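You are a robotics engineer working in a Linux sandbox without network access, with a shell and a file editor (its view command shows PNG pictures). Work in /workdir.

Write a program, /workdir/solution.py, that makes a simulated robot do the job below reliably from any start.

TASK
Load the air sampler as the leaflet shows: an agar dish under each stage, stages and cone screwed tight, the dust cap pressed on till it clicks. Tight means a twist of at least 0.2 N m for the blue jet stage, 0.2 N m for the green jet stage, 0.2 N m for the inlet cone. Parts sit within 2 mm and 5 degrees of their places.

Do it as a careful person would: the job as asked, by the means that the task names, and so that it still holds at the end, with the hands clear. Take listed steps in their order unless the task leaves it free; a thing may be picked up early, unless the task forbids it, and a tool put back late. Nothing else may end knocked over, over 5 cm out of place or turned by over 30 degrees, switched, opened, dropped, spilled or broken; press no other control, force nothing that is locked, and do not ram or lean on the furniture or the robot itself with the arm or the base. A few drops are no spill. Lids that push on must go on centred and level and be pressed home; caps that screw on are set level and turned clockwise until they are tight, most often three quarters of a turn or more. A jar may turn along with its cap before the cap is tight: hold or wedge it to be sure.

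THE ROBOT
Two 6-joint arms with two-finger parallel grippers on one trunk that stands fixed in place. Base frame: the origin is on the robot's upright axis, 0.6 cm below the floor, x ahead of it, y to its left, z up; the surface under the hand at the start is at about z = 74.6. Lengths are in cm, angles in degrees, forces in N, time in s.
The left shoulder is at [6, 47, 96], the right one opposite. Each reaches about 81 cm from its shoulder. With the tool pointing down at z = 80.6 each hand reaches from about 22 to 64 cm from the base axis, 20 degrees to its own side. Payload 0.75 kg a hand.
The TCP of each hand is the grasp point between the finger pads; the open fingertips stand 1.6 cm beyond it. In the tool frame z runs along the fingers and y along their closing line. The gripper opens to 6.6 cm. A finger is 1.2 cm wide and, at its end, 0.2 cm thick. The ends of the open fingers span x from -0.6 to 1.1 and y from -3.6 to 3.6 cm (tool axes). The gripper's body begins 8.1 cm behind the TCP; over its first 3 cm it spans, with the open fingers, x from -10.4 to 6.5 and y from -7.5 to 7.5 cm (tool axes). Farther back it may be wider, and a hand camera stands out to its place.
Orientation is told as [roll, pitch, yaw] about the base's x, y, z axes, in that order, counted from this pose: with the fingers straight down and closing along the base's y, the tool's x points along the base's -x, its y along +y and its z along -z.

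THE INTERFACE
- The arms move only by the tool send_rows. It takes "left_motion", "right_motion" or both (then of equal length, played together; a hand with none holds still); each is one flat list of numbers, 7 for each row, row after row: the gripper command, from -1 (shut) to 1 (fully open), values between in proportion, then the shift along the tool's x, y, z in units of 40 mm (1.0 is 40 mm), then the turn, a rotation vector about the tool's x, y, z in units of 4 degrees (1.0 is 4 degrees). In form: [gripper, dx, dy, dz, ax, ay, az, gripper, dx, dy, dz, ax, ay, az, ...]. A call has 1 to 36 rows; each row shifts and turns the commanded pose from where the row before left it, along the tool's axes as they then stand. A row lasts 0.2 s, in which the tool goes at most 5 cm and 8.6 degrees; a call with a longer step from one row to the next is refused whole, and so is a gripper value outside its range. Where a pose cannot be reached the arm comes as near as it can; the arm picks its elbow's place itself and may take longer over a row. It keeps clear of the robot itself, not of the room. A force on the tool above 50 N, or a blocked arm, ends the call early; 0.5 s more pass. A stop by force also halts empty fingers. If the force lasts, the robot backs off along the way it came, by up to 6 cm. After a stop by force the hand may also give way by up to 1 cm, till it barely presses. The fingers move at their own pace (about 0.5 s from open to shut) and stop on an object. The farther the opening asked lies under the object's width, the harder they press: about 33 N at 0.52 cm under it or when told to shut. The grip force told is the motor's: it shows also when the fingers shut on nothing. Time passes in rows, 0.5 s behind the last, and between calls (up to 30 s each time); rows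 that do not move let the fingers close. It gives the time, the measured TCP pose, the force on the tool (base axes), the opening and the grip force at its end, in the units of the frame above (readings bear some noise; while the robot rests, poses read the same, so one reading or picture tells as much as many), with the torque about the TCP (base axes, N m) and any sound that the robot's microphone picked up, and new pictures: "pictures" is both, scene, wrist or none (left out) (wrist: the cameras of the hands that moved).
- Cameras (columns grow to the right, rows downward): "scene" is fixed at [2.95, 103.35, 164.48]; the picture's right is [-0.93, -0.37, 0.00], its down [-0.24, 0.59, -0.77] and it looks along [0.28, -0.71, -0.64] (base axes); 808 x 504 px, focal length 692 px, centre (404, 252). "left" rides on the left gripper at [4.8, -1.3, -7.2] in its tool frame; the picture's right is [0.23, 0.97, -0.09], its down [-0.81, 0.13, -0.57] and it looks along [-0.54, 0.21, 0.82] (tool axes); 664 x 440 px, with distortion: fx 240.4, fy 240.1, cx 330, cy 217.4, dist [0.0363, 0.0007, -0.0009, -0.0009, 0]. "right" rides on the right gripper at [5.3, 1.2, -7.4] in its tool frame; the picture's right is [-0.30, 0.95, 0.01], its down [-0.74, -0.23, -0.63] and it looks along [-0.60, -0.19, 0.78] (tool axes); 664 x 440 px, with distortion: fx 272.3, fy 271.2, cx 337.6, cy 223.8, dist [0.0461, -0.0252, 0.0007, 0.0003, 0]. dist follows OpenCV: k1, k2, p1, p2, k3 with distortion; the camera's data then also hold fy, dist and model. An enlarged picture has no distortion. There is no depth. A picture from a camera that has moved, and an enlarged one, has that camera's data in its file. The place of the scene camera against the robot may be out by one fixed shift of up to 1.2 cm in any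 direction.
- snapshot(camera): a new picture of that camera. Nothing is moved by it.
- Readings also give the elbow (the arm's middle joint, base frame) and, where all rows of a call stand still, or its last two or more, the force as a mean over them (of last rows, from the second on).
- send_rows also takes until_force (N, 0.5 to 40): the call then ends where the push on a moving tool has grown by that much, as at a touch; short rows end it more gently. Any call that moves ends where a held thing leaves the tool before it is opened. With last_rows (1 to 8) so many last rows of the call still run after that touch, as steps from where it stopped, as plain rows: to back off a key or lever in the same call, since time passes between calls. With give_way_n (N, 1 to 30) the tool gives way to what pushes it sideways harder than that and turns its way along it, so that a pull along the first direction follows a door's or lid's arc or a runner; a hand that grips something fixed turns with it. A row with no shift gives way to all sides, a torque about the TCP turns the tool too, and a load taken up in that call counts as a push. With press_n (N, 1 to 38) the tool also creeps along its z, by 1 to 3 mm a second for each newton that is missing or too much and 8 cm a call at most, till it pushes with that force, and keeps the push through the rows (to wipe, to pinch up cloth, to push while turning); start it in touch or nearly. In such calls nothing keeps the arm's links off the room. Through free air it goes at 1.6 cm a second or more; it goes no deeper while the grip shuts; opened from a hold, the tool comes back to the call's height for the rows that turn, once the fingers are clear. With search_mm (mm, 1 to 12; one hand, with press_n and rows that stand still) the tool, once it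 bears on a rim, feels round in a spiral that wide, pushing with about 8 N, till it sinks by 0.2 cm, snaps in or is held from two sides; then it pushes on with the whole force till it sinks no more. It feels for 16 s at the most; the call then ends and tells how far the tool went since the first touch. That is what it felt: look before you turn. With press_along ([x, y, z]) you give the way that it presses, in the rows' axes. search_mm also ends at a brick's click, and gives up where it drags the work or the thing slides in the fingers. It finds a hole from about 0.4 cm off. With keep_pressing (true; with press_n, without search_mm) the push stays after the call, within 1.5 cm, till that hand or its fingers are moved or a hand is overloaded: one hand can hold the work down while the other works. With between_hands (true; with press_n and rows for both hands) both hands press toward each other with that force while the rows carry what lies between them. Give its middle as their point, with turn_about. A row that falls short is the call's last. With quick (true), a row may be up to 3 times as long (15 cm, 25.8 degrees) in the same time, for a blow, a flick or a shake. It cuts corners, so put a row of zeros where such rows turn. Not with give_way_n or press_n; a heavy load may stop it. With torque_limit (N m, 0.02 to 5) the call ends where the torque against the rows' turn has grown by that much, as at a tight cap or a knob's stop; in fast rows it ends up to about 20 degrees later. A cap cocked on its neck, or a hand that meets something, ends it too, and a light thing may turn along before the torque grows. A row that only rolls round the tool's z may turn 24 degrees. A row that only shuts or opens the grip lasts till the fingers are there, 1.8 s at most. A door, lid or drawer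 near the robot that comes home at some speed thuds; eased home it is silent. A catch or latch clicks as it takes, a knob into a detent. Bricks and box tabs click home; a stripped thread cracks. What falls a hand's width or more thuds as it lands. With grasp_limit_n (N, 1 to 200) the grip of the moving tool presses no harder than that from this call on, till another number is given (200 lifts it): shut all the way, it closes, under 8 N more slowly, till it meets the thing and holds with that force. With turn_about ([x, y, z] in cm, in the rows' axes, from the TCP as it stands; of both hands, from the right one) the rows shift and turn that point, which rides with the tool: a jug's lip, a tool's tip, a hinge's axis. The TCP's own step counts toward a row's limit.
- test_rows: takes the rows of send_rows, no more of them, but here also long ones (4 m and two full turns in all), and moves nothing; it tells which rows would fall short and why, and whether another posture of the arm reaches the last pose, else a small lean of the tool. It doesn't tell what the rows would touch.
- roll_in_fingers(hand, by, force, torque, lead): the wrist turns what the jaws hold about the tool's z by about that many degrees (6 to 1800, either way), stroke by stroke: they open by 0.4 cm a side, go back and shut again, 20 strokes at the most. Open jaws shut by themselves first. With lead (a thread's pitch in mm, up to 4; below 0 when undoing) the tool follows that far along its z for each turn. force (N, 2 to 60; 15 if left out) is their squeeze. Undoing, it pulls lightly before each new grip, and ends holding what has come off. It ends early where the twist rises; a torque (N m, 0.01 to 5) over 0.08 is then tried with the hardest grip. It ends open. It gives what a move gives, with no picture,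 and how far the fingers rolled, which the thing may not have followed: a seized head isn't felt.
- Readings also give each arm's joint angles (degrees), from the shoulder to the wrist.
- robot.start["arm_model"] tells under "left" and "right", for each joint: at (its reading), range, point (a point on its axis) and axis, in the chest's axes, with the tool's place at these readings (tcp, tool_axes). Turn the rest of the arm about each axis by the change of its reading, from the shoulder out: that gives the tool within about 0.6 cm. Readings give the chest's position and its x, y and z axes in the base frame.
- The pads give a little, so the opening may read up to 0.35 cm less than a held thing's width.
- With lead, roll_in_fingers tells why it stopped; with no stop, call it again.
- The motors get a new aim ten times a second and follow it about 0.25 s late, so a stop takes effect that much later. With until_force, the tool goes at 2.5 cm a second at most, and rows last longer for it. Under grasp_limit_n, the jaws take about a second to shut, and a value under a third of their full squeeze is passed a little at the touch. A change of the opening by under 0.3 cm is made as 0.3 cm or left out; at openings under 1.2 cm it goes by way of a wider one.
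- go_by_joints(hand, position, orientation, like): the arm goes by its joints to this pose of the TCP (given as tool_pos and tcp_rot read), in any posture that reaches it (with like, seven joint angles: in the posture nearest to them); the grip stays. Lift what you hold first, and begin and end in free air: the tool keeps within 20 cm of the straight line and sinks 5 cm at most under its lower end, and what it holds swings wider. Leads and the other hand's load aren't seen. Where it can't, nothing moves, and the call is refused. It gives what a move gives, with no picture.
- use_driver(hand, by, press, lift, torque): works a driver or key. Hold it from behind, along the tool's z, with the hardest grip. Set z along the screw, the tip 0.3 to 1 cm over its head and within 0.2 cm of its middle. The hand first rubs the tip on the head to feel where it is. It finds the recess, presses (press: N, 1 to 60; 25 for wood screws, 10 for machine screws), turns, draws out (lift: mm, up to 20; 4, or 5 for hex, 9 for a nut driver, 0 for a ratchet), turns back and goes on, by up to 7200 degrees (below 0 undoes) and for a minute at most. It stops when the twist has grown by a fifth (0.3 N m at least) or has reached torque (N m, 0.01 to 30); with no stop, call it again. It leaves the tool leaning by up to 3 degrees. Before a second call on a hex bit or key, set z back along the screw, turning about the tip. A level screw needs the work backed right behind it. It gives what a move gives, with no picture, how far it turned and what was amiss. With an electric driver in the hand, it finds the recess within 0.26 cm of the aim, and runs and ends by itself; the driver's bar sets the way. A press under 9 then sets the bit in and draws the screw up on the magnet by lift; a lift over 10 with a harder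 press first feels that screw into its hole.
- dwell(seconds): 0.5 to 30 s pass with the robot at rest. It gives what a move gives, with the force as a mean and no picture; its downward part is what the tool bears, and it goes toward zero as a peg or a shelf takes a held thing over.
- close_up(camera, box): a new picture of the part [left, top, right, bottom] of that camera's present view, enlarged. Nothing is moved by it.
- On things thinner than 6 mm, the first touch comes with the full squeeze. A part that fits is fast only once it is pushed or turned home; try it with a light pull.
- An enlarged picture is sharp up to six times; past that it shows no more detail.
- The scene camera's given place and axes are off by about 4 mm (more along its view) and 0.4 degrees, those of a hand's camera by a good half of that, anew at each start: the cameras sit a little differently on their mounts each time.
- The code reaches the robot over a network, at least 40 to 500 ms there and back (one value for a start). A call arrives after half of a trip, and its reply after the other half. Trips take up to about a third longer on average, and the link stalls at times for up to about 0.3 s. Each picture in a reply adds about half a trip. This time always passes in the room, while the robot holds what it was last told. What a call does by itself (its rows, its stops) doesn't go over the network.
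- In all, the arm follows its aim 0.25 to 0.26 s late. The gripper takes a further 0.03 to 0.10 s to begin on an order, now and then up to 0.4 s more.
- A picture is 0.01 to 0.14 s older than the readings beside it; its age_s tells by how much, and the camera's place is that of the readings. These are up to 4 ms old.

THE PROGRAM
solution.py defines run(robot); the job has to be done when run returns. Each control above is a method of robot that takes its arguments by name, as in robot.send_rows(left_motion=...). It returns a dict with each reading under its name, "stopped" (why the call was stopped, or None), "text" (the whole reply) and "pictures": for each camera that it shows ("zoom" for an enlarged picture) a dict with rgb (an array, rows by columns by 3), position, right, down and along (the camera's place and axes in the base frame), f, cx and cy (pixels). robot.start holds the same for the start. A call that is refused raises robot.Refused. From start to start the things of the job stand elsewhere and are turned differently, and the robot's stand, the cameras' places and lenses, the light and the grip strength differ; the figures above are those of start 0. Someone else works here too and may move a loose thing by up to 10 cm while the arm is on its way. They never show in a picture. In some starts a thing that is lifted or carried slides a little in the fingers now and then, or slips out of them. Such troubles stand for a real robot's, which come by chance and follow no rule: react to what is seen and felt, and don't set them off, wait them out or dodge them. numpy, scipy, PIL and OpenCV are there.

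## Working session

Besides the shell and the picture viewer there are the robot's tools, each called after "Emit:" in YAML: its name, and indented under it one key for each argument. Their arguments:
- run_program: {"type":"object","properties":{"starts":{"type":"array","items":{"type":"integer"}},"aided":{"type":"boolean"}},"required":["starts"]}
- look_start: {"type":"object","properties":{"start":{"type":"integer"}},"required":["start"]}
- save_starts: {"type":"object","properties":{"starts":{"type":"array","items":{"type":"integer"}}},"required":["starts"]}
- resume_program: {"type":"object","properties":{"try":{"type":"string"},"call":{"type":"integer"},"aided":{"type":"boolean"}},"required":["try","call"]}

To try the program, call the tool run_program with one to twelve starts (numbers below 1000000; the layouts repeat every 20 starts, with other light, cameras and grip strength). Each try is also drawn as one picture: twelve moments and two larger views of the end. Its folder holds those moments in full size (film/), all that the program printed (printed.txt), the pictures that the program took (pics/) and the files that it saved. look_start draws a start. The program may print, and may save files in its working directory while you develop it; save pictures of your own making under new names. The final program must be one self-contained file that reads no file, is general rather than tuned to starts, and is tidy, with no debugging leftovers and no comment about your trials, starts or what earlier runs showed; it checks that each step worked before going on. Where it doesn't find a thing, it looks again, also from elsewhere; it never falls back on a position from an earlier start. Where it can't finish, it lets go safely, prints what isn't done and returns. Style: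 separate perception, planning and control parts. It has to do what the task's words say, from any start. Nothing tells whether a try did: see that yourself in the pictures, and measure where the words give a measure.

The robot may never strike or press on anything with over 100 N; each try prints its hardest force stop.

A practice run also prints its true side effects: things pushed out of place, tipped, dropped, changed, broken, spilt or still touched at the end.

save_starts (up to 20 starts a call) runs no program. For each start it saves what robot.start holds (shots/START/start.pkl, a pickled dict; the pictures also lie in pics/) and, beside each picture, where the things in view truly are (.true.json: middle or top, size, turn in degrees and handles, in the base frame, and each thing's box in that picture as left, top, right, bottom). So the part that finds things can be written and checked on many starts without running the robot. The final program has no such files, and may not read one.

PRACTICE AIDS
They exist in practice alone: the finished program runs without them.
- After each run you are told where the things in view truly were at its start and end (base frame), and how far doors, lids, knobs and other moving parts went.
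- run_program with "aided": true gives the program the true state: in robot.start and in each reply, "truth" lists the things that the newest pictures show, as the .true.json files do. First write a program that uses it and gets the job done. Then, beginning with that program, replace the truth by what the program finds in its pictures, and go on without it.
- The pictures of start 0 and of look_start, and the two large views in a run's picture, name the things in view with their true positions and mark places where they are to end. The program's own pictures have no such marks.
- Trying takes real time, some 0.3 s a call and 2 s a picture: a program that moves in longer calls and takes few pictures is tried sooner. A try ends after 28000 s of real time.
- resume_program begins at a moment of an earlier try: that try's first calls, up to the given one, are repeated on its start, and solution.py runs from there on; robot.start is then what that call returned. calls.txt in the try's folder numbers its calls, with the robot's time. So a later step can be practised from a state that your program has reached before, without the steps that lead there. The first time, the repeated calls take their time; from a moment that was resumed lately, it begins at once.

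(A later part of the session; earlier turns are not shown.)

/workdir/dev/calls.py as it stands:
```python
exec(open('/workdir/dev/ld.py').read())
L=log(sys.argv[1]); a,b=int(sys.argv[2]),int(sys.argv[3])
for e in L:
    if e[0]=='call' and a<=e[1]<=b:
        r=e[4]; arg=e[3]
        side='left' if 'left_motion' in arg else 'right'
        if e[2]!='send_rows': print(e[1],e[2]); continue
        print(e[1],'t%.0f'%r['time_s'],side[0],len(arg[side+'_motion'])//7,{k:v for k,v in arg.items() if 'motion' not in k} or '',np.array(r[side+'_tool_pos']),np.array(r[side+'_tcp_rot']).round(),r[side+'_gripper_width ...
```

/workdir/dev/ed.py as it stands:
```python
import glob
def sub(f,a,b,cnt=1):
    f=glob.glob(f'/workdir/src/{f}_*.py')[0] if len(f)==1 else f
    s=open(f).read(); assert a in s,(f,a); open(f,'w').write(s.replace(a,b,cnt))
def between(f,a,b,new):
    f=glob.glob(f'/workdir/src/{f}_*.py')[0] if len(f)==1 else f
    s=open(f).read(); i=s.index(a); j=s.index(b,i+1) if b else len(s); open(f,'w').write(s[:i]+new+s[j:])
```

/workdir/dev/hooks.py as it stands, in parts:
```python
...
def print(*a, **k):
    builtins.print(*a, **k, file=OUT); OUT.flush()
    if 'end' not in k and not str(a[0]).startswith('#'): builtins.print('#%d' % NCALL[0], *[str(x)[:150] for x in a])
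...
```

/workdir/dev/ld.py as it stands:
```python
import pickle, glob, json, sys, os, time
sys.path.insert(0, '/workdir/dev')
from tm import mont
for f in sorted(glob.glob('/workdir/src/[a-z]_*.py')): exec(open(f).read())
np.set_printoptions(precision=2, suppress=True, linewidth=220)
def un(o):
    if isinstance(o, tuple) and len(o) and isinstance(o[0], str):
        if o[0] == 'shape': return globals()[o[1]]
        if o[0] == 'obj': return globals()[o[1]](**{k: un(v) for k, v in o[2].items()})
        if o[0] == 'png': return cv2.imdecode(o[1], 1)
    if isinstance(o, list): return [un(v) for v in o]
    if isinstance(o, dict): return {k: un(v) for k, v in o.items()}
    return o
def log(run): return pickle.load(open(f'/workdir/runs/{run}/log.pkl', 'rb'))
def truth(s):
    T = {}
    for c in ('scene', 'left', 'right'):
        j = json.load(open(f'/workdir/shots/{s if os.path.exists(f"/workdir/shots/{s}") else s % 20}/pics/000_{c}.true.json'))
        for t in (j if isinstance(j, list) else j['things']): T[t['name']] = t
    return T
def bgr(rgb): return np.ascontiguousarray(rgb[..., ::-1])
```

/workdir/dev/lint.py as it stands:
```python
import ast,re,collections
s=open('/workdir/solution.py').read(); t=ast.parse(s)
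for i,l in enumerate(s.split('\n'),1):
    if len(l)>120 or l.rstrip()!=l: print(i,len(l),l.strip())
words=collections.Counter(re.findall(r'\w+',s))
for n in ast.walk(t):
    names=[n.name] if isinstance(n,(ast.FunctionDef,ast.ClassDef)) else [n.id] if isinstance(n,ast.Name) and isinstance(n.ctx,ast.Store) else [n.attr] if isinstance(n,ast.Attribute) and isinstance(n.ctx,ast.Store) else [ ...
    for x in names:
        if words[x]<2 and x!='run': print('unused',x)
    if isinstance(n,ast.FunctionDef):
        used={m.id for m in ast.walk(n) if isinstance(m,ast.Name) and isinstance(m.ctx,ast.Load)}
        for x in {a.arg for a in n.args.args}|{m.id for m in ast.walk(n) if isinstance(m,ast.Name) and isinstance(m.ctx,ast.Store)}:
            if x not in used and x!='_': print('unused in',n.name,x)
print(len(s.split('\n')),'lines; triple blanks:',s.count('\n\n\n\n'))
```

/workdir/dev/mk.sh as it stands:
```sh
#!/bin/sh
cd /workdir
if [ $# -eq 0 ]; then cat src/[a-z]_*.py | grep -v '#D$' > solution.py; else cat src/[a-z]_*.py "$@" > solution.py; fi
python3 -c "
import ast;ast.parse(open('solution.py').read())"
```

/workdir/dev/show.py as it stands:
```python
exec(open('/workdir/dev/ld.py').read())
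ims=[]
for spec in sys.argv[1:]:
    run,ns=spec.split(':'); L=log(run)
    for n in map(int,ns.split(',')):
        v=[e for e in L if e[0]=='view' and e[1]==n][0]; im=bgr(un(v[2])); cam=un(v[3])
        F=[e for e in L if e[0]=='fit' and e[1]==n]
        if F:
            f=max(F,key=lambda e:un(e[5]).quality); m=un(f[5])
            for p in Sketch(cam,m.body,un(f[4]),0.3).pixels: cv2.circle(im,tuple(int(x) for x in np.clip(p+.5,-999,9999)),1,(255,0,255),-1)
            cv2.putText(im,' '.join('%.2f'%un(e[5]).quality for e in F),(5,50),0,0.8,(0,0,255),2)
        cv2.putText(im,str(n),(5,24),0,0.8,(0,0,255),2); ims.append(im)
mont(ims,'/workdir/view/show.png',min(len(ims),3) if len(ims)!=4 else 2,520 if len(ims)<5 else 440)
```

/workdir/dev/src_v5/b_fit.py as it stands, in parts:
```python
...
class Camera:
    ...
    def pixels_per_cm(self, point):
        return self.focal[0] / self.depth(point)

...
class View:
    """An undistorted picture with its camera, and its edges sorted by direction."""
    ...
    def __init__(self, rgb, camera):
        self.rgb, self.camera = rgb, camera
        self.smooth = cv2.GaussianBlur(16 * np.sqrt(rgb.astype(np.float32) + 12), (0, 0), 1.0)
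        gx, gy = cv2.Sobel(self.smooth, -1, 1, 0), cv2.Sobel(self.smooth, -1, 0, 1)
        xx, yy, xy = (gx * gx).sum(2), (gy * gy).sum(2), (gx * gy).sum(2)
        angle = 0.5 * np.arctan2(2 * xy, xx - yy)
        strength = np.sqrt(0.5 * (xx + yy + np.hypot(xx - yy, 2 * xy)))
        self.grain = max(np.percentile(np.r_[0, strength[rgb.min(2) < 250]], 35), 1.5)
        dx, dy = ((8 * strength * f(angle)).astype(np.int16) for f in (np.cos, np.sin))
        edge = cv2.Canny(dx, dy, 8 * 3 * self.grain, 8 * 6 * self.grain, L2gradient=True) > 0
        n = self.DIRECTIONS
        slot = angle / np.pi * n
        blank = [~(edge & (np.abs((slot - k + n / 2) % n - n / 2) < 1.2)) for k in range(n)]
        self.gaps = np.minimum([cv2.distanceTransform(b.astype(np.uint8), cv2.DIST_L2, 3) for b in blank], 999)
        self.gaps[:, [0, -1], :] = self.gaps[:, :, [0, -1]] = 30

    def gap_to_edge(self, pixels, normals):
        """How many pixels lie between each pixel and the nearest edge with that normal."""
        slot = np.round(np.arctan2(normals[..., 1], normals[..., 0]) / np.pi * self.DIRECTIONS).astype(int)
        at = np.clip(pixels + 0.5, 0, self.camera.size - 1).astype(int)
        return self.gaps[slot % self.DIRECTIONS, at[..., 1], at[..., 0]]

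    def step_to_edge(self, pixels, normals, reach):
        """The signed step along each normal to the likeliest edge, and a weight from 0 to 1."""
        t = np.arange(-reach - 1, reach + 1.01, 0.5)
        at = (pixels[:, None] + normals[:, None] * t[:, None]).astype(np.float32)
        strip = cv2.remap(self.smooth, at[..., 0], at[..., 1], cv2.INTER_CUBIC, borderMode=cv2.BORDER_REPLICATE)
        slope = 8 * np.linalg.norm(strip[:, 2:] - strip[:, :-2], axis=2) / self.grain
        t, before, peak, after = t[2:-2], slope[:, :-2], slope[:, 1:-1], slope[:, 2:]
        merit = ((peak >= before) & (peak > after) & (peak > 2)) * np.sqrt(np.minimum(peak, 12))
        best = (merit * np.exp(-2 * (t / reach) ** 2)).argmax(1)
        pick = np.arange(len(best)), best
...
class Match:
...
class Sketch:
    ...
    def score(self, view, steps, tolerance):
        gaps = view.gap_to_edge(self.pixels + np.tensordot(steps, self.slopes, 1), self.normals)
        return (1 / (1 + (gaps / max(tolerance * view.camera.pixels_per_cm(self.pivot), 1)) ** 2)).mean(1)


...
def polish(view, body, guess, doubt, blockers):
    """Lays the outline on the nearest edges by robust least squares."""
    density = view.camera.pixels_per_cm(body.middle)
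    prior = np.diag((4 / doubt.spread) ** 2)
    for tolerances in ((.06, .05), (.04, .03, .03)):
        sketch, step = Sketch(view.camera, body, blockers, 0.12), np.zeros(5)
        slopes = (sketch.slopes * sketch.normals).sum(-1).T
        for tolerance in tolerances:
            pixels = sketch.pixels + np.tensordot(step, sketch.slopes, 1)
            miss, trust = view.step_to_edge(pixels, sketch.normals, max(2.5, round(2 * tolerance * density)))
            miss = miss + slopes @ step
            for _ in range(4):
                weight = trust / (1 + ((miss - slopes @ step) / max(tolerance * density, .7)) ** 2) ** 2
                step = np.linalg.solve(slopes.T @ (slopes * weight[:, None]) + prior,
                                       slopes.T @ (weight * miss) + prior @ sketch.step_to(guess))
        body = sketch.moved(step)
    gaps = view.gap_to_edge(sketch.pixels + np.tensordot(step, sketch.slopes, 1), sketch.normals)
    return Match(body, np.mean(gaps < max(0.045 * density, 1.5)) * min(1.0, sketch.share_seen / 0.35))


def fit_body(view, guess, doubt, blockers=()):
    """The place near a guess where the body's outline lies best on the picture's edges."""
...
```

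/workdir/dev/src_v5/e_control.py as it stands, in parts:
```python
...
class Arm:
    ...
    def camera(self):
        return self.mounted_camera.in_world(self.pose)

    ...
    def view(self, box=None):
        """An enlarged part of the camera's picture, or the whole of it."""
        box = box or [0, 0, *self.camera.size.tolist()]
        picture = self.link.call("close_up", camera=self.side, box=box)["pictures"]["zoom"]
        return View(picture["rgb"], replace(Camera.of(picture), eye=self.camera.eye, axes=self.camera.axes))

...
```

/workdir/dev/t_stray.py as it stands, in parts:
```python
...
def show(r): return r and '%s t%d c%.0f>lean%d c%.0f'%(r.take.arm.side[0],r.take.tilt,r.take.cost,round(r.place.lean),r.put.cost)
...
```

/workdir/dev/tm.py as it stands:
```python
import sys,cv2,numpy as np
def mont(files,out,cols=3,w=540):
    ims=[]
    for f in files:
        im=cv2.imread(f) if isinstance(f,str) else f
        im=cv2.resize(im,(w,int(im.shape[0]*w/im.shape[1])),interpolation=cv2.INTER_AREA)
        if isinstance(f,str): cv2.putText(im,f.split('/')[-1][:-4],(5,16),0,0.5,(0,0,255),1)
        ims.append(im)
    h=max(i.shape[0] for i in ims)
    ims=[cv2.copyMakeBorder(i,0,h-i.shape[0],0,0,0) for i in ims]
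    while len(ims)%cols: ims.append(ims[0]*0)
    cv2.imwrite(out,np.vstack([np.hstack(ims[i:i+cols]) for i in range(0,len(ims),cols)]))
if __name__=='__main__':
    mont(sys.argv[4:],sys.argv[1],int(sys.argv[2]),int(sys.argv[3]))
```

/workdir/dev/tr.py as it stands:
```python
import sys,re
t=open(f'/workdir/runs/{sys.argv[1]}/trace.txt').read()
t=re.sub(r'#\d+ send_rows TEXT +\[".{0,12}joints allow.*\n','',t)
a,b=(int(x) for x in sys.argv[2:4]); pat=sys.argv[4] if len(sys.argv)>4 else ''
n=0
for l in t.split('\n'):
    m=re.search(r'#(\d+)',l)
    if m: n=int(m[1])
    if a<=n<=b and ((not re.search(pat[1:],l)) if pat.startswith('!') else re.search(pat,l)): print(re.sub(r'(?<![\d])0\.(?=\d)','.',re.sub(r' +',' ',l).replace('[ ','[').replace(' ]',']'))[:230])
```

```bash
cd /workdir && python3 - <<'E'
exec(open('/workdir/dev/ed.py').read())
sub('b','''        self.gaps[:, [0, -1], :] = self.gaps[:, :, [0, -1]] = 30

    def gap_to_edge(self, pixels, normals):
        """How many pixels lie between each pixel and the nearest edge with that normal."""
        slot = np.round(np.arctan2(normals[..., 1], normals[..., 0]) / np.pi * self.DIRECTIONS).astype(int)
        at = np.clip(pixels + 0.5, 0, self.camera.size - 1).astype(int)
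        return self.gaps[slot % self.DIRECTIONS, at[..., 1], at[..., 0]]
''','''        self.gaps[:, [0, -1], :] = self.gaps[:, :, [0, -1]] = 30
        self.burnt_out = cv2.erode(cv2.blur(rgb, (3, 3)).min(2), np.ones((5, 5))) > 238

    def cells(self, pixels):
        at = np.clip(pixels + 0.5, 0, self.camera.size - 1).astype(int)
        return at[..., 1], at[..., 0]

    def gap_to_edge(self, pixels, normals):
        """How many pixels lie between each pixel and the nearest edge with that normal."""
        slot = np.round(np.arctan2(normals[..., 1], normals[..., 0]) / np.pi * self.DIRECTIONS).astype(int)
        return self.gaps[(slot % self.DIRECTIONS, *self.cells(pixels))]

    def mean_along(self, pixels, marks):
        """The mean of an outline's marks; a part of it is excused where the picture is burnt out."""
        legible = ~self.burnt_out[self.cells(pixels)]
        return (marks * legible).mean(-1) / np.maximum(legible.mean(-1), 0.65)
''')
sub('b','''        gaps = view.gap_to_edge(self.pixels + np.tensordot(steps, self.slopes, 1), self.normals)
        return (1 / (1 + (gaps / max(tolerance * view.camera.pixels_per_cm(self.pivot), 1)) ** 2)).mean(1)
''','''        pixels = self.pixels + np.tensordot(steps, self.slopes, 1)
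        gaps = view.gap_to_edge(pixels, self.normals) / max(tolerance * view.camera.pixels_per_cm(self.pivot), 1)
        return view.mean_along(pixels, 1 / (1 + gaps ** 2))
''')
sub('b','''    gaps = view.gap_to_edge(sketch.pixels + np.tensordot(step, sketch.slopes, 1), sketch.normals)
    return Match(body, np.mean(gaps < max(0.045 * density, 1.5)) * min(1.0, sketch.share_seen / 0.35))
''','''    pixels = sketch.pixels + np.tensordot(step, sketch.slopes, 1)
    on_edges = view.gap_to_edge(pixels, sketch.normals) < max(0.045 * density, 1.5)
    return Match(body, view.mean_along(pixels, on_edges) * min(1.0, sketch.share_seen / 0.35))
''')
E
cat > dev/refit.py <<'E'
exec(open('/workdir/dev/ld.py').read())
for run in sys.argv[1:]:
    run,_,rng=run.partition(':'); lo,hi=map(int,rng.split('-')) if rng else (0,9999)
    L=log(run); n=0
    for e in L:
        if e[0]=='view': v=e; V=None
        if e[0]=='fit' and lo<=e[1]<=hi:
            V=V or View(un(v[2]),un(v[3]))
            if V.burnt_out.mean()<0.01: continue
            g,old=un(e[2]),un(e[5]); m=fit_body(V,g,un(e[3]),un(e[4])); n+=1
            d=np.linalg.norm(m.body.middle-old.body.middle)
            if m.quality>0.5 and (d>0.06 or abs(m.quality-old.quality)>0.08): print(run,e[1],str(e[2][2]['shape'][1])[:5],'q %.2f -> %.2f'%(old.quality,m.quality),'moved %.2f'%d,m.body.middle-g.middle,np.degrees(m.body.axis-g.axis)[:2].round(1))
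    print(run,n)
E
python3 dev/refit.py 031_start309:0-128 031_start309:139-141 031_start309:152-154 031_start309:165-240 029_start309:100-160 029_start308 2>&1 | cut -c1-130
```

```text
031_start309 110 DISH q 0.74 -> 0.86 moved 0.00 [ 0.01  0.01 -0.01] [-0.1  0.1]
031_start309 118 DISH q 0.70 -> 0.90 moved 0.00 [-0.02 -0.01  0.01] [0.1 0.1]
031_start309 120 DISH q 0.70 -> 0.88 moved 0.00 [-0.   -0.01  0.05] [-0.1  0.7]
031_start309 125 DISH q 0.58 -> 0.86 moved 0.88 [0.03 0.11 0.04] [0.2 0.4]
031_start309 128 DISH q 0.67 -> 0.79 moved 0.69 [0.01 0.09 0.04] [0.3 0.4]
031_start309 33
031_start309 140 DISH q 0.52 -> 0.88 moved 0.76 [ 2.35 -0.41 -1.59] [5.5 1.8]
031_start309 1
031_start309 153 DISH q 0.69 -> 0.89 moved 0.34 [ 1.26 -0.94  0.18] [ 3.9 -4.8]
031_start309 1
031_start309 166 DISH q 0.80 -> 0.80 moved 0.97 [ 0.67 -0.46 -0.42] [-1.8  2.8]
031_start309 212 DISH q 0.74 -> 0.89 moved 0.00 [ 0.    0.   -0.01] [-0.1  0. ]
031_start309 219 DISH q 0.74 -> 0.88 moved 0.00 [-0.01 -0.    0.01] [0.  0.1]
031_start309 221 DISH q 0.74 -> 0.90 moved 0.00 [0. 0. 0.] [0.1 0.1]
031_start309 226 DISH q 0.64 -> 0.97 moved 0.00 [ 0.07  0.03 -0.02] [0.  0.4]
031_start309 234 Shape q 0.72 -> 0.87 moved 0.02 [ 0.02 -0.45  0.22] [-1.3  0.4]
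031_start309 10
029_start309 127 DISH q 0.78 -> 0.92 moved 0.00 [ 0.  0. -0.] [-0.1  0.1]
029_start309 132 DISH q 0.74 -> 0.92 moved 0.00 [-0.01 -0.01  0.01] [0.  0.1]
029_start309 134 DISH q 0.70 -> 0.93 moved 0.00 [-0. -0.  0.] [ 0.1 -0. ]
029_start309 139 DISH q 0.62 -> 0.89 moved 0.00 [-0.04 -0.02  0.02] [0.2 0.5]
029_start309 147 Shape q 0.79 -> 0.92 moved 0.00 [ 0.35 -0.32  0.  ] [-0.7  1.1]
029_start309 7
029_start308 54 STAGE q 0.63 -> 0.62 moved 0.08 [ 1.14 -4.04 -6.35] [-1.7  2.2]
029_start308 142
```

```bash
cd /workdir && sh dev/mk.sh && python3 dev/lint.py; sh dev/mk.sh dev/hooks.py; rm -rf runs/00* runs/01* runs/020* runs/021* runs/022*; du -sh runs
```

```text
2111 lines; triple blanks: 0
8.2G	runs
```

Emit:
run_program:
  starts: [314,309,320,321,322,323,324,325,326,328,329,334]

```text
start 314: the program ran to its end; ended at 5198 s after 1522 calls; force stops 0; side effects: none; picture: runs/035_start314/film.png
truly, at the start (base frame, cm): red agar dish middle [45.3, 24.3, 74.5], turned 96.0 degrees; yellow agar dish middle [66.5, -32.9, 74.5], turned -4.0 degrees; brown agar dish middle [47.6, 17.4, 74.5], turned -98.0 degrees; blue jet stage middle [43.2, -7.3, 75.6], turned 79.0 degrees; green jet stage middle [31.6, -22.0, 75.6], turned 161.0 degrees; inlet cone middle [64.8, -1.7, 76.6], turned -143.0 degrees; orange dust cap middle [60.5, 23.7, 74.7], turned -102.0 degrees
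truly, at the end (base frame, cm): red agar dish middle [53.2, -8.4, 81.8], turned 6.0 degrees; yellow agar dish middle [53.3, -8.5, 84.6], turned 14.0 degrees; brown agar dish middle [30.7, -8.1, 74.5], turned 151.0 degrees; blue jet stage middle [53.3, -8.4, 82.5], turned -46.0 degrees; green jet stage middle [26.7, -24.8, 75.6], turned 45.0 degrees; inlet cone middle [43.1, 6.9, 76.6], turned -72.0 degrees; orange dust cap middle [33.9, 1.1, 74.7], turned -100.0 degrees
#161 inlet cone: something is in the hand's way
#182 DRAW IN
#468 green jet stage: stopped in row 36 (right hand): the held thing left the tool; the commanded pose is now the measured one
#1036 green jet stage: stopped in row 12 (right hand): the held thing left the tool; the commanded pose is now the measured one
#1195 green jet stage: stopped in row 7 (right hand): the held thing left the tool; the commanded pose is now the measured one
#1274 green jet stage: the part is not in the fingers
#1522 Not done: green jet stage, brown agar dish, inlet cone, dust cap.

start 309: the program ran to its end; ended at 1570 s after 847 calls; force stops 0; side effects: none; picture: runs/035_start309/film.png
truly, at the start (base frame, cm): red agar dish middle [35.6, -2.4, 74.3], turned -70.0 degrees; brown agar dish middle [49.0, 15.6, 74.3], turned 157.0 degrees; yellow agar dish middle [72.7, -28.6, 74.3], turned -139.0 degrees; blue jet stage middle [52.3, -23.8, 75.4], turned 89.0 degrees; green jet stage middle [45.9, -35.3, 75.4], turned -127.0 degrees; inlet cone middle [62.9, -2.3, 76.4], turned -93.0 degrees; orange dust cap middle [40.5, 25.0, 74.4], turned 46.0 degrees
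truly, at the end (base frame, cm): red agar dish middle [48.8, -5.8, 81.7], turned -35.0 degrees; brown agar dish middle [48.7, -5.8, 84.5], turned -138.0 degrees; yellow agar dish middle [48.8, -5.7, 87.4], turned -111.0 degrees; blue jet stage middle [48.8, -5.8, 82.3], turned -153.0 degrees; green jet stage middle [48.8, -5.8, 85.2], turned 139.0 degrees; inlet cone middle [48.8, -5.8, 89.0], turned 101.0 degrees; orange dust cap middle [48.8, -5.8, 91.4], turned 148.0 degrees
#71 DRAW IN
#847 The sampler is loaded.

start 320: the program ran to its end; ended at 1253 s after 701 calls; force stops 0; side effects: none; picture: runs/035_start320/film.png
truly, at the start (base frame, cm): yellow agar dish middle [45.1, -4.4, 75.2], turned -152.0 degrees; red agar dish middle [47.0, 45.0, 75.2], turned -59.0 degrees; brown agar dish middle [55.8, 25.9, 75.2], turned -14.0 degrees; blue jet stage middle [36.3, 7.2, 76.3], turned 36.0 degrees; green jet stage middle [38.9, -11.7, 76.3], turned 171.0 degrees; inlet cone middle [54.6, 5.2, 77.2], turned -38.0 degrees; orange dust cap middle [38.2, 36.3, 75.3], turned -20.0 degrees; leaflet middle [72.5, 12.8, 87.0], turned -96.0 degrees
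truly, at the end (base frame, cm): yellow agar dish middle [46.4, 20.4, 82.0], turned -121.0 degrees; red agar dish middle [46.4, 20.4, 84.6], turned 0.0 degrees; brown agar dish middle [46.4, 20.4, 87.2], turned 92.0 degrees; blue jet stage middle [46.3, 20.4, 82.6], turned -29.0 degrees; green jet stage middle [46.3, 20.4, 85.2], turned 98.0 degrees; inlet cone middle [46.3, 20.4, 88.7], turned -131.0 degrees; orange dust cap middle [46.3, 20.4, 90.9], turned 73.0 degrees; crusted electrode middle [43.9, -76.6, 75.3], turned -84.0 degrees
#140 blue jet stage: the part is not under the hand
#328 DRAW IN
#701 The sampler is loaded.

start 321: the program ran to its end; ended at 1549 s after 786 calls; force stops 0; side effects: none; picture: runs/035_start321/film.png
truly, at the start (base frame, cm): red agar dish middle [58.3, 27.9, 74.8], turned -137.0 degrees; yellow agar dish middle [46.1, -13.1, 74.8], turned 108.0 degrees; brown agar dish middle [35.7, 6.9, 74.8], turned -141.0 degrees; blue jet stage middle [36.4, -14.0, 76.0], turned -86.0 degrees; green jet stage middle [42.3, -27.6, 76.0], turned -106.0 degrees; inlet cone middle [56.9, -11.6, 77.0], turned 122.0 degrees; orange dust cap middle [37.8, 26.0, 74.9], turned -114.0 degrees
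truly, at the end (base frame, cm): red agar dish middle [49.3, 2.7, 82.4], turned -133.0 degrees; yellow agar dish middle [49.3, 2.7, 85.3], turned 51.0 degrees; brown agar dish middle [49.4, 2.7, 88.2], turned 147.0 degrees; blue jet stage middle [49.3, 2.8, 83.0], turned 178.0 degrees; green jet stage middle [49.3, 2.8, 85.9], turned -103.0 degrees; inlet cone middle [49.3, 2.8, 89.8], turned -5.0 degrees; orange dust cap middle [49.3, 2.8, 92.3], turned -18.0 degrees
#786 The sampler is loaded.

start 322: the program ran to its end; ended at 1300 s after 226 calls; force stops 0; side effects: none; picture: runs/035_start322/film.png
truly, at the start (base frame, cm): yellow agar dish middle [53.9, 23.2, 74.3], turned 62.0 degrees; red agar dish middle [33.3, -3.2, 74.3], turned 171.0 degrees; brown agar dish middle [34.1, -15.3, 74.3], turned 80.0 degrees; blue jet stage middle [73.1, -24.6, 75.5], turned 177.0 degrees; green jet stage middle [52.9, -26.3, 75.5], turned -23.0 degrees; inlet cone middle [58.9, -16.4, 76.4], turned -62.0 degrees; orange dust cap middle [46.4, 15.0, 74.5], turned -171.0 degrees
truly, at the end (base frame, cm): yellow agar dish middle [48.7, -1.1, 81.5], turned -28.0 degrees; red agar dish middle [33.3, -3.2, 74.3], turned 171.0 degrees; brown agar dish middle [34.1, -15.3, 74.3], turned 80.0 degrees; blue jet stage middle [67.3, -15.4, 76.8], turned -151.0 degrees; green jet stage middle [52.9, -26.3, 75.5], turned -23.0 degrees; inlet cone middle [58.9, -16.4, 76.4], turned -62.0 degrees; orange dust cap middle [46.4, 15.0, 74.5], turned -171.0 degrees
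#119 blue jet stage: stopped in row 7 (right hand): the held thing left the tool; the commanded pose is now the measured one
#128 blue jet stage: there is no room to take it
#144 blue jet stage: there is no room to take it
#154 blue jet stage: there is no room to take it
#171 blue jet stage: there is no room to take it
#189 blue jet stage: there is no room to take it
#205 blue jet stage: there is no room to take it
#223 blue jet stage: there is no room to take it
#223 Stopped: trouble with the blue jet stage.
#226 Not done: blue jet stage, red agar dish, green jet stage, brown agar dish, inlet cone, dust cap.

start 323: the program ran to its end; ended at 1474 s after 768 calls; force stops 0; side effects: none; picture: runs/035_start323/film.png
truly, at the start (base frame, cm): brown agar dish middle [40.5, 14.9, 74.4], turned 84.0 degrees; yellow agar dish middle [48.5, 33.5, 74.4], turned -33.0 degrees; red agar dish middle [61.9, -14.9, 74.4], turned 29.0 degrees; blue jet stage middle [61.4, 5.2, 75.6], turned 69.0 degrees; green jet stage middle [42.6, -28.1, 75.6], turned -114.0 degrees; inlet cone middle [54.8, -24.8, 76.6], turned 58.0 degrees; orange dust cap middle [32.6, 0.1, 74.6], turned 121.0 degrees
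truly, at the end (base frame, cm): brown agar dish middle [47.3, -2.1, 82.0], turned 7.0 degrees; blue jet stage middle [47.3, -2.1, 82.7], turned -96.0 degrees; green jet stage middle [47.3, -2.1, 85.6], turned -152.0 degrees; inlet cone middle [47.3, -2.1, 89.5], turned -141.0 degrees; orange dust cap middle [47.3, -2.1, 92.0], turned 170.0 degrees
#129 CAUGHT
#768 The sampler is loaded.

start 324: the program ran to its end; ended at 1386 s after 763 calls; force stops 0; side effects: none; picture: runs/035_start324/film.png
truly, at the start (base frame, cm): red agar dish middle [40.2, 10.3, 74.8], turned -14.0 degrees; brown agar dish middle [45.7, -41.3, 74.8], turned -135.0 degrees; yellow agar dish middle [46.9, 21.8, 74.8], turned 7.0 degrees; blue jet stage middle [53.0, -5.5, 75.8], turned -17.0 degrees; green jet stage middle [26.6, -38.8, 75.8], turned 146.0 degrees; inlet cone middle [51.7, -21.7, 76.7], turned 147.0 degrees; orange dust cap middle [30.2, -2.7, 74.9], turned 144.0 degrees; leaflet middle [73.3, -18.3, 86.5], turned -95.0 degrees
truly, at the end (base frame, cm): red agar dish middle [44.0, -7.3, 81.5], turned -18.0 degrees; yellow agar dish middle [44.1, -7.2, 86.7], turned 71.0 degrees; blue jet stage middle [44.0, -7.3, 82.1], turned -126.0 degrees; green jet stage middle [44.0, -7.3, 84.7], turned -140.0 degrees; inlet cone middle [44.0, -7.3, 88.1], turned 9.0 degrees; orange dust cap middle [44.0, -7.3, 90.3], turned 103.0 degrees
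#335 green jet stage: the part is not under the hand
#763 The sampler is loaded.

start 325: the program ran to its end; ended at 1610 s after 898 calls; force stops 0; side effects: none; picture: runs/035_start325/film.png
truly, at the start (base frame, cm): red agar dish middle [58.4, 7.7, 74.2], turned 68.0 degrees; yellow agar dish middle [54.9, 14.7, 74.2], turned 130.0 degrees; brown agar dish middle [38.3, 25.0, 74.2], turned 2.0 degrees; blue jet stage middle [40.2, -5.5, 75.3], turned -130.0 degrees; green jet stage middle [56.5, -22.7, 75.3], turned -7.0 degrees; inlet cone middle [33.1, 14.0, 76.2], turned 138.0 degrees; orange dust cap middle [45.0, 30.8, 74.3], turned -58.0 degrees
truly, at the end (base frame, cm): yellow agar dish middle [44.4, 14.2, 84.2], turned -146.0 degrees; brown agar dish middle [44.4, 14.2, 86.9], turned 18.0 degrees; blue jet stage middle [44.4, 14.2, 82.0], turned 107.0 degrees; green jet stage middle [44.4, 14.2, 84.8], turned -102.0 degrees; inlet cone middle [44.4, 14.2, 88.5], turned -73.0 degrees; orange dust cap middle [44.4, 14.2, 90.9], turned 33.0 degrees; crusted electrode middle [54.7, -82.3, 74.3], turned -77.0 degrees
#125 green jet stage: the part is not under the hand
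#386 CAUGHT
#862 CAUGHT
#898 The sampler is loaded.

start 326: the program ran to its end; ended at 1124 s after 627 calls; force stops 0; side effects: none; picture: runs/035_start326/film.png
truly, at the start (base frame, cm): red agar dish middle [56.3, 22.9, 74.6], turned -54.0 degrees; brown agar dish middle [57.0, 33.5, 74.6], turned 168.0 degrees; yellow agar dish middle [49.3, 34.1, 74.6], turned -138.0 degrees; blue jet stage middle [33.7, 2.7, 75.8], turned -148.0 degrees; green jet stage middle [32.6, 19.1, 75.8], turned 118.0 degrees; inlet cone middle [51.5, -6.1, 76.8], turned 56.0 degrees; orange dust cap middle [43.2, -3.1, 74.7], turned -32.0 degrees
truly, at the end (base frame, cm): red agar dish middle [46.9, 15.0, 82.2], turned 34.0 degrees; brown agar dish middle [47.0, 14.9, 85.1], turned 135.0 degrees; yellow agar dish middle [46.9, 14.9, 88.0], turned -69.0 degrees; blue jet stage middle [47.0, 15.0, 82.9], turned 66.0 degrees; green jet stage middle [47.0, 15.0, 85.8], turned -110.0 degrees; inlet cone middle [47.0, 15.0, 89.7], turned -79.0 degrees; orange dust cap middle [47.0, 15.0, 92.2], turned -55.0 degrees; crusted electrode middle [51.3, -81.9, 74.7], turned -80.0 degrees
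#111 CAUGHT
#627 The sampler is loaded.

start 328: the program ran to its end; ended at 1318 s after 753 calls; force stops 0; side effects: none; picture: runs/035_start328/film.png
truly, at the start (base frame, cm): brown agar dish middle [59.1, 22.1, 74.5], turned 16.0 degrees; yellow agar dish middle [61.2, 39.0, 74.5], turned -160.0 degrees; red agar dish middle [52.7, -2.8, 74.5], turned 133.0 degrees; blue jet stage middle [61.0, -22.7, 75.6], turned -121.0 degrees; green jet stage middle [36.5, -21.4, 75.6], turned -170.0 degrees; inlet cone middle [61.2, 9.9, 76.5], turned 86.0 degrees; orange dust cap middle [37.2, 4.0, 74.7], turned 70.0 degrees
truly, at the end (base frame, cm): brown agar dish middle [46.0, 9.9, 81.4], turned 19.0 degrees; yellow agar dish middle [46.1, 9.8, 84.0], turned -175.0 degrees; blue jet stage middle [46.0, 9.8, 82.0], turned -84.0 degrees; green jet stage middle [46.0, 9.8, 84.6], turned 162.0 degrees; inlet cone middle [46.0, 9.8, 88.2], turned -177.0 degrees; orange dust cap middle [46.0, 9.8, 90.4], turned 0.0 degrees; crusted electrode middle [47.9, -87.2, 74.7], turned -82.0 degrees
#457 CAUGHT
#475 RESEAT
#753 The sampler is loaded.

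start 329: the program ran to its end; ended at 1923 s after 843 calls; force stops 0; side effects: none; picture: runs/035_start329/film.png
truly, at the start (base frame, cm): red agar dish middle [35.6, -2.4, 74.3], turned -70.0 degrees; brown agar dish middle [49.0, 15.6, 74.3], turned 157.0 degrees; yellow agar dish middle [72.7, -28.6, 74.3], turned -139.0 degrees; blue jet stage middle [52.3, -23.8, 75.4], turned 89.0 degrees; green jet stage middle [45.9, -35.3, 75.4], turned -127.0 degrees; inlet cone middle [62.9, -2.3, 76.4], turned -93.0 degrees; orange dust cap middle [40.5, 25.0, 74.4], turned 46.0 degrees
truly, at the end (base frame, cm): red agar dish middle [48.7, -5.7, 81.7], turned -34.0 degrees; brown agar dish middle [48.8, -5.8, 84.5], turned -138.0 degrees; yellow agar dish middle [48.7, -5.8, 87.4], turned -111.0 degrees; blue jet stage middle [48.8, -5.8, 82.3], turned -152.0 degrees; green jet stage middle [48.8, -5.8, 85.2], turned 141.0 degrees; inlet cone middle [48.8, -5.8, 89.0], turned 96.0 degrees; orange dust cap middle [48.8, -5.8, 91.4], turned 145.0 degrees
#64 DRAW IN
#796 CAUGHT
#843 The sampler is loaded.

start 334: the program ran to its end; ended at 1783 s after 884 calls; force stops 0; side effects: none; picture: runs/035_start334/film.png
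truly, at the start (base frame, cm): red agar dish middle [45.3, 24.3, 74.5], turned 96.0 degrees; yellow agar dish middle [66.5, -32.9, 74.5], turned -4.0 degrees; brown agar dish middle [47.6, 17.4, 74.5], turned -98.0 degrees; blue jet stage middle [43.2, -7.3, 75.6], turned 79.0 degrees; green jet stage middle [31.6, -22.0, 75.6], turned 161.0 degrees; inlet cone middle [64.8, -1.7, 76.6], turned -143.0 degrees; orange dust cap middle [60.5, 23.7, 74.7], turned -102.0 degrees
truly, at the end (base frame, cm): red agar dish middle [53.3, -8.4, 81.8], turned -2.0 degrees; brown agar dish middle [53.2, -8.5, 87.4], turned 53.0 degrees; blue jet stage middle [53.3, -8.4, 82.5], turned -36.0 degrees; green jet stage middle [53.3, -8.4, 85.2], turned -109.0 degrees; inlet cone middle [53.3, -8.4, 89.0], turned 122.0 degrees; orange dust cap middle [53.3, -8.4, 91.4], turned 170.0 degrees
#149 DRAW IN
#205 DRAW IN
#245 DRAW IN
#474 CAUGHT
#884 The sampler is loaded.
```

```bash
cd /workdir && cp -r src dev/src_v6; python3 dev/tr.py 035_start314 440 1522 'RELAY|MOUNT|stage:' | cut -c1-110; python3 dev/tr.py 035_start322 95 226 'RELAY|MOUNT|HUNT' | cut -c1-130 | head -8;  python3 dev/calls.py 035_start322 108 120 | cut -c1-130
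```

```text
#452 MOUNT green jet stage right 24 144.99 1.70
green jet stage: stopped in row 36 (right hand): the held thing left the tool; the commanded pose is now the m
#478 RELAY green jet stage right -132 26.80 [31.98 -24.76 76.9] 88.00 39.60
#506 RELAY green jet stage right -132 88.24 [31.98 -24.76 76.9] 88.00 39.93
#536 RELAY green jet stage right -132 102.83 [31.98 -24.76 76.9] 88.00 40.14
#564 RELAY green jet stage right -132 68.79 [31.98 -24.76 76.9] 88.00 39.88
#592 RELAY green jet stage right -132 69.16 [31.98 -24.76 76.9] 88.00 39.90
#621 RELAY green jet stage right 138 -19.58 [34.94 -21.73 76.9] 88.00 40.05
#653 RELAY green jet stage right 138 .42 [34.94 -21.73 76.9] 88.00 40.23
#683 RELAY green jet stage right -132 87.72 [31.98 -24.76 76.9] 88.00 40.02
#712 RELAY green jet stage right -132 78.05 [31.98 -24.76 76.9] 88.00 39.89
#740 RELAY green jet stage right -132 78.28 [31.98 -24.76 76.9] 88.00 39.88
#768 RELAY green jet stage right -132 67.75 [31.98 -24.76 76.9] 88.00 39.83
#797 RELAY green jet stage right -132 79.15 [31.98 -24.76 76.9] 88.00 39.91
#826 RELAY green jet stage right -132 104.68 [31.98 -24.76 76.9] 88.00 40.21
#854 RELAY green jet stage right -132 100.79 [31.98 -24.76 76.9] 88.00 40.17
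#882 RELAY green jet stage right -132 68.55 [31.98 -24.76 76.9] 88.00 39.87
#910 RELAY green jet stage right -132 79.39 [31.98 -24.76 76.9] 88.00 39.89
#938 RELAY green jet stage right -132 57.84 [31.98 -24.76 76.9] 88.00 39.80
#968 RELAY green jet stage right -132 78.73 [31.98 -24.76 76.9] 88.00 39.92
#996 RELAY green jet stage right -132 82.21 [31.98 -24.76 76.9] 88.00 40.04
#1024 RELAY green jet stage right -132 88.63 [31.98 -24.76 76.9] 88.00 39.94
green jet stage: stopped in row 12 (right hand): the held thing left the tool; the commanded pose is now the m
#1045 RELAY green jet stage right 138 -30.54 [34.94 -21.73 76.9] 88.00 39.93
#1073 RELAY green jet stage right -132 45.83 [31.98 -24.76 76.9] 88.00 39.83
#1101 RELAY green jet stage right -132 90.05 [31.98 -24.76 76.9] 88.00 39.97
#1129 RELAY green jet stage right -132 78.45 [31.98 -24.76 76.9] 88.00 39.90
#1157 RELAY green jet stage right 138 15.81 [34.94 -21.73 76.9] 88.00 40.46
#1184 RELAY green jet stage right -132 119.12 [31.98 -24.76 76.9] 88.00 40.33
green jet stage: stopped in row 7 (right hand): the held thing left the tool; the commanded pose is now the me
#1204 RELAY green jet stage right -132 80.56 [31.98 -24.76 76.9] 88.00 40.07
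#1233 RELAY green jet stage right -132 99.62 [31.98 -24.76 76.9] 88.00 40.00
#1262 RELAY green jet stage right -132 114.24 [31.98 -24.76 76.9] 88.00 40.31
green jet stage: the part is not in the fingers
#1292 RELAY green jet stage right -132 41.35 [32.09 -27.3 76.9] 88.00 39.68
#1320 RELAY green jet stage right -132 102.89 [32.09 -27.3 76.9] 88.00 39.97
#1350 RELAY green jet stage right 138 -7.41 [34.94 -21.73 76.9] 88.00 39.78
#1378 RELAY green jet stage right -132 54.69 [31.98 -24.76 76.9] 88.00 39.77
#1407 RELAY green jet stage right -132 77.81 [31.98 -24.76 76.9] 88.00 39.85
#1436 RELAY green jet stage right -132 100.30 [31.98 -24.76 76.9] 88.00 40.03
#1466 RELAY green jet stage right 138 -6.96 [34.94 -21.73 76.9] 88.00 40.46
#1494 RELAY green jet stage right -132 80.24 [31.98 -24.76 76.9] 88.00 40.02
#102 MOUNT blue jet stage right 40 18.65 4.84
#128 HUNT [67.66 -13.8 77.3] 91 [67.93 -14.37 76.44] [.48 -.88 .01]
#144 HUNT [67.71 -13.63 77.65] 91 [67.92 -14.62 76.5] [.47 -.88 .01]
#154 HUNT [67.57 -13.65 77.22] 93 [67.94 -14.37 76.41] [.48 -.88 .01]
#171 HUNT [67.7 -13.62 77.58] 91 [67.92 -14.6 76.49] [.47 -.88 .01]
#189 HUNT [67.69 -13.62 77.6] 91 [67.92 -14.58 76.46] [.47 -.88 .01]
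#205 HUNT [67.7 -13.63 77.61] 91 [67.94 -14.6 76.48] [.47 -.88 .01]
#223 HUNT [67.72 -13.65 77.63] 91 [67.92 -14.61 76.48] [.47 -.88 .01]
108 close_up
109 t298 r 5  [ 72.69 -25.16  81.61] [ -2. -37.  20.] 6.6 0.0 [2. 1. 4.] [-0.16  0.27  0.  ]  
110 t300 r 8  [ 72.55 -25.09  78.98] [ -1. -37.  20.] 6.6 0.0 [4. 1. 4.] [-0.17  0.23 -0.01]  
111 close_up
112 t303 r 4  [ 72.7  -25.21  78.59] [ -2. -38.  19.] 6.6 0.1 [-17.  -5.   4.] [ 0.13 -0.15 -0.02]  
113 t304 r 4  [ 72.48 -25.17  78.42] [ -1. -37.  20.] 6.6 0.1 [ 8.  4. -5.] [-0.06 -0.01 -0.01]  
114 t306 r 4  [ 72.6  -25.15  78.55] [ -1. -37.  20.] 6.6 0.0 [-9. -4.  0.] [ 0.01  0.17 -0.03]  
115 t308 r 6  [ 72.6  -25.18  77.76] [ -1. -37.  19.] 6.6 0.0 [-7. -2.  4.] [ 0.    0.32 -0.05]  
116 t311 r 8 {'grasp_limit_n': 16} [ 72.58 -25.2   77.73] [ -1. -37.  19.] 5.59 14.7 [-8. -2.  3.] [-0.12  0.14 -0.02]  
117 t314 r 8  [ 72.2  -25.24  79.21] [ -1. -36.  19.] 5.59 14.7 [ 8.  3. -8.] [ 0.03 -0.24  0.  ]  
118 close_up
119 t318 r 32  [ 71.46 -24.5   86.49] [ -1. -35.  20.] 2.78 0.0 [ 1.  2. -0.] [ 0.04 -0.03 -0.01] stopped in row 7 (right hand): t
120 t319 r 4 {'grasp_limit_n': 200} [ 71.53 -24.43  86.56] [ -1. -36.  20.] 4.09 0.1 [19.  7. -4.] [-0.2   0.24 -0.04]  
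```

View /workdir/runs/035_start322/film.png

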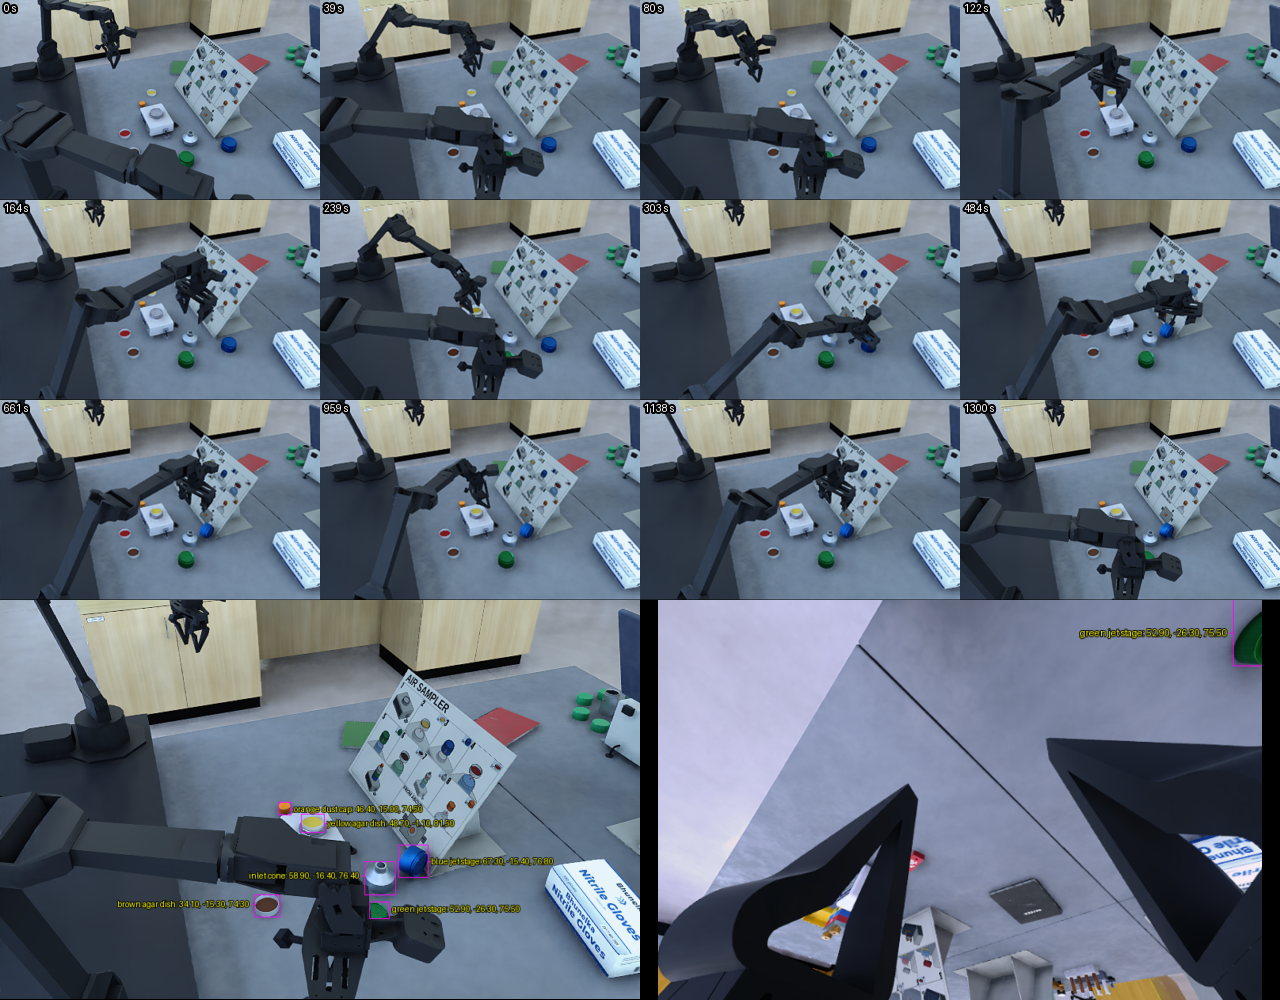

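```bash
cd /workdir && python3 dev/tr.py 035_start314 476 507 | cut -c1-140; python3 dev/calls.py 035_start314 464 470 | cut -c1-130;  python3 dev/calls.py 035_start314 486 500 | cut -c1-130; python3 - <<'E'
exec(open('/workdir/dev/ld.py').read())
L=log('035_start314'); v=[e[1] for e in L if e[0]=='view' and 477<e[1]<507]; print(v)
os.system('python3 dev/show.py 035_start314:'+','.join(map(str,v[1:7])))
E
```

```text
#478 HUNT [41.32 -20.98 75.63] 180 [41.29 -20.66 75.42] [-.03 .01 -1.]
#478 RELAY green jet stage right -132 26.80 [31.98 -24.76 76.9] 88.00 39.60
#481 look STAGE .79 [-.47 -1.06 -.01] [-1.2 -2.] 
#484 look STAGE .88 [.25 .18 -.05] [-1. 1.4] 
#490 look STAGE .78 [-.4 .4 .12] [1.1 -1.3] 
#492 look STAGE .79 [-.02 0. -.02] [0. .2] 
#493 down foot-ref [-.04 -.18 -.1] tilt [-55.33 14.77] F [-8. -3. 4.] T [-.07 .01 .09] w .36 17.0
#494 down foot-ref [-.02 -.1 -.1] tilt [-55.37 14.61] F [-4. -3. 2.] T [-.1 .18 .11] w .36 16.8
#495 down foot-ref [-.08 -.06 .07] tilt [-55.26 14.99] F [-6. -2. 6.] T [-.2 .37 .13] w .36 16.6
#496 down foot-ref [-.03 .01 .41] tilt [-55.17 15.31] F [-9. -5. 12.] T [-.24 .31 .06] w .37 17.6
#497 down foot-ref [-.01 .14 .66] tilt [-55.08 15.63] F [-7. -3. 14.] T [-.33 .34 .02] w .44 17.3
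#506 HUNT [26.42 -24.28 75.68] 179 [26.57 -24.09 75.67] [-.02 -0. -1.]
#506 RELAY green jet stage right -132 88.24 [31.98 -24.76 76.9] 88.00 39.93
464 t927 r 4  [ 31.88 -22.21  78.45] [ -1. -23. 148.] 6.46 0.0 [3. 0. 3.] [0.01 0.25 0.  ]  
465 t930 r 8 {'grasp_limit_n': 16} [ 31.91 -22.24  78.46] [ -1. -23. 149.] 5.7 16.7 [-2. -0.  3.] [ 0.13 -0.32 -0.08]  
466 t932 r 8  [ 31.95 -22.22  80.85] [ -1. -23. 149.] 5.7 16.8 [-2. -1. -9.] [ 0.12 -0.25 -0.13]  
467 close_up
468 t942 r 36  [51.21 -9.91 92.36] [ -5. -21.  55.] 1.22 0.1 [5. 4. 1.] [-0.18  0.19 -0.03] stopped in row 36 (right hand): the he
469 t943 r 4 {'grasp_limit_n': 200} [51.26 -9.87 92.79] [ -5. -22.  55.] 2.5 0.0 [ 9.  7. -1.] [-0.08  0.07  0.  ]  
470 t945 r 7  [51.23 -9.83 96.09] [ -5. -23.  55.] 2.5 0.1 [-2. -1. -7.] [ 0.2  -0.19 -0.08]  
486 t1034 r 4  [ 43.81 -18.17  79.07] [ -3. -49. -40.] 1.7 0.0 [ 2.  3. -3.] [ 0.14 -0.02  0.11]  
487 t1036 r 7  [ 43.7  -18.16  78.05] [ -3. -49. -40.] 1.7 0.1 [ -6. -11.   5.] [ 0.01 -0.08  0.04]  
488 t1038 r 8 {'grasp_limit_n': 16} [ 43.76 -18.11  78.09] [ -3. -49. -40.] 0.36 16.4 [ -6. -11.   4.] [0.29 0.09 0.15]  
489 t1041 r 8  [ 43.65 -18.11  80.29] [ -3. -49. -40.] 0.36 17.1 [ 8. 11. -8.] [ 0.21 -0.12  0.14]  
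490 close_up
491 t1048 r 32  [ 33.69 -23.04  78.99] [ -1.  41. -12.] 0.36 16.6 [2. 1. 2.] [-0.12  0.17  0.14]  
492 close_up
493 t1051 r 8  [ 33.56 -23.33  77.62] [ -2.  41. -12.] 0.36 17.0 [-8. -3.  4.] [-0.07  0.01  0.09]  
494 t1052 r 5  [ 33.58 -23.24  77.22] [ -2.  41. -12.] 0.36 16.8 [-4. -3.  2.] [-0.1   0.18  0.11]  
495 t1054 r 5  [ 33.54 -23.21  76.97] [ -2.  41. -13.] 0.36 16.6 [-6. -2.  6.] [-0.2   0.37  0.13]  
496 t1056 r 5  [ 33.59 -23.15  76.92] [ -2.  42. -13.] 0.37 17.6 [-9. -5. 12.] [-0.24  0.31  0.06]  
497 t1058 r 6  [ 33.63 -23.03  76.76] [ -2.  42. -13.] 0.44 17.3 [-7. -3. 14.] [-0.33  0.34  0.02]  
498 t1059 r 4 {'grasp_limit_n': 200} [ 33.7  -23.12  76.53] [ -2.  41. -13.] 1.66 0.1 [ 5.  3. -4.] [ 0.03 -0.32 -0.02]  
499 t1061 r 7  [ 33.73 -23.15  78.39] [ -1.  41. -12.] 1.66 0.0 [10.  6. -6.] [ 0.1  -0.28 -0.13]  
500 go_by_joints
[478, 481, 484, 490, 492, 502, 503, 506]
```

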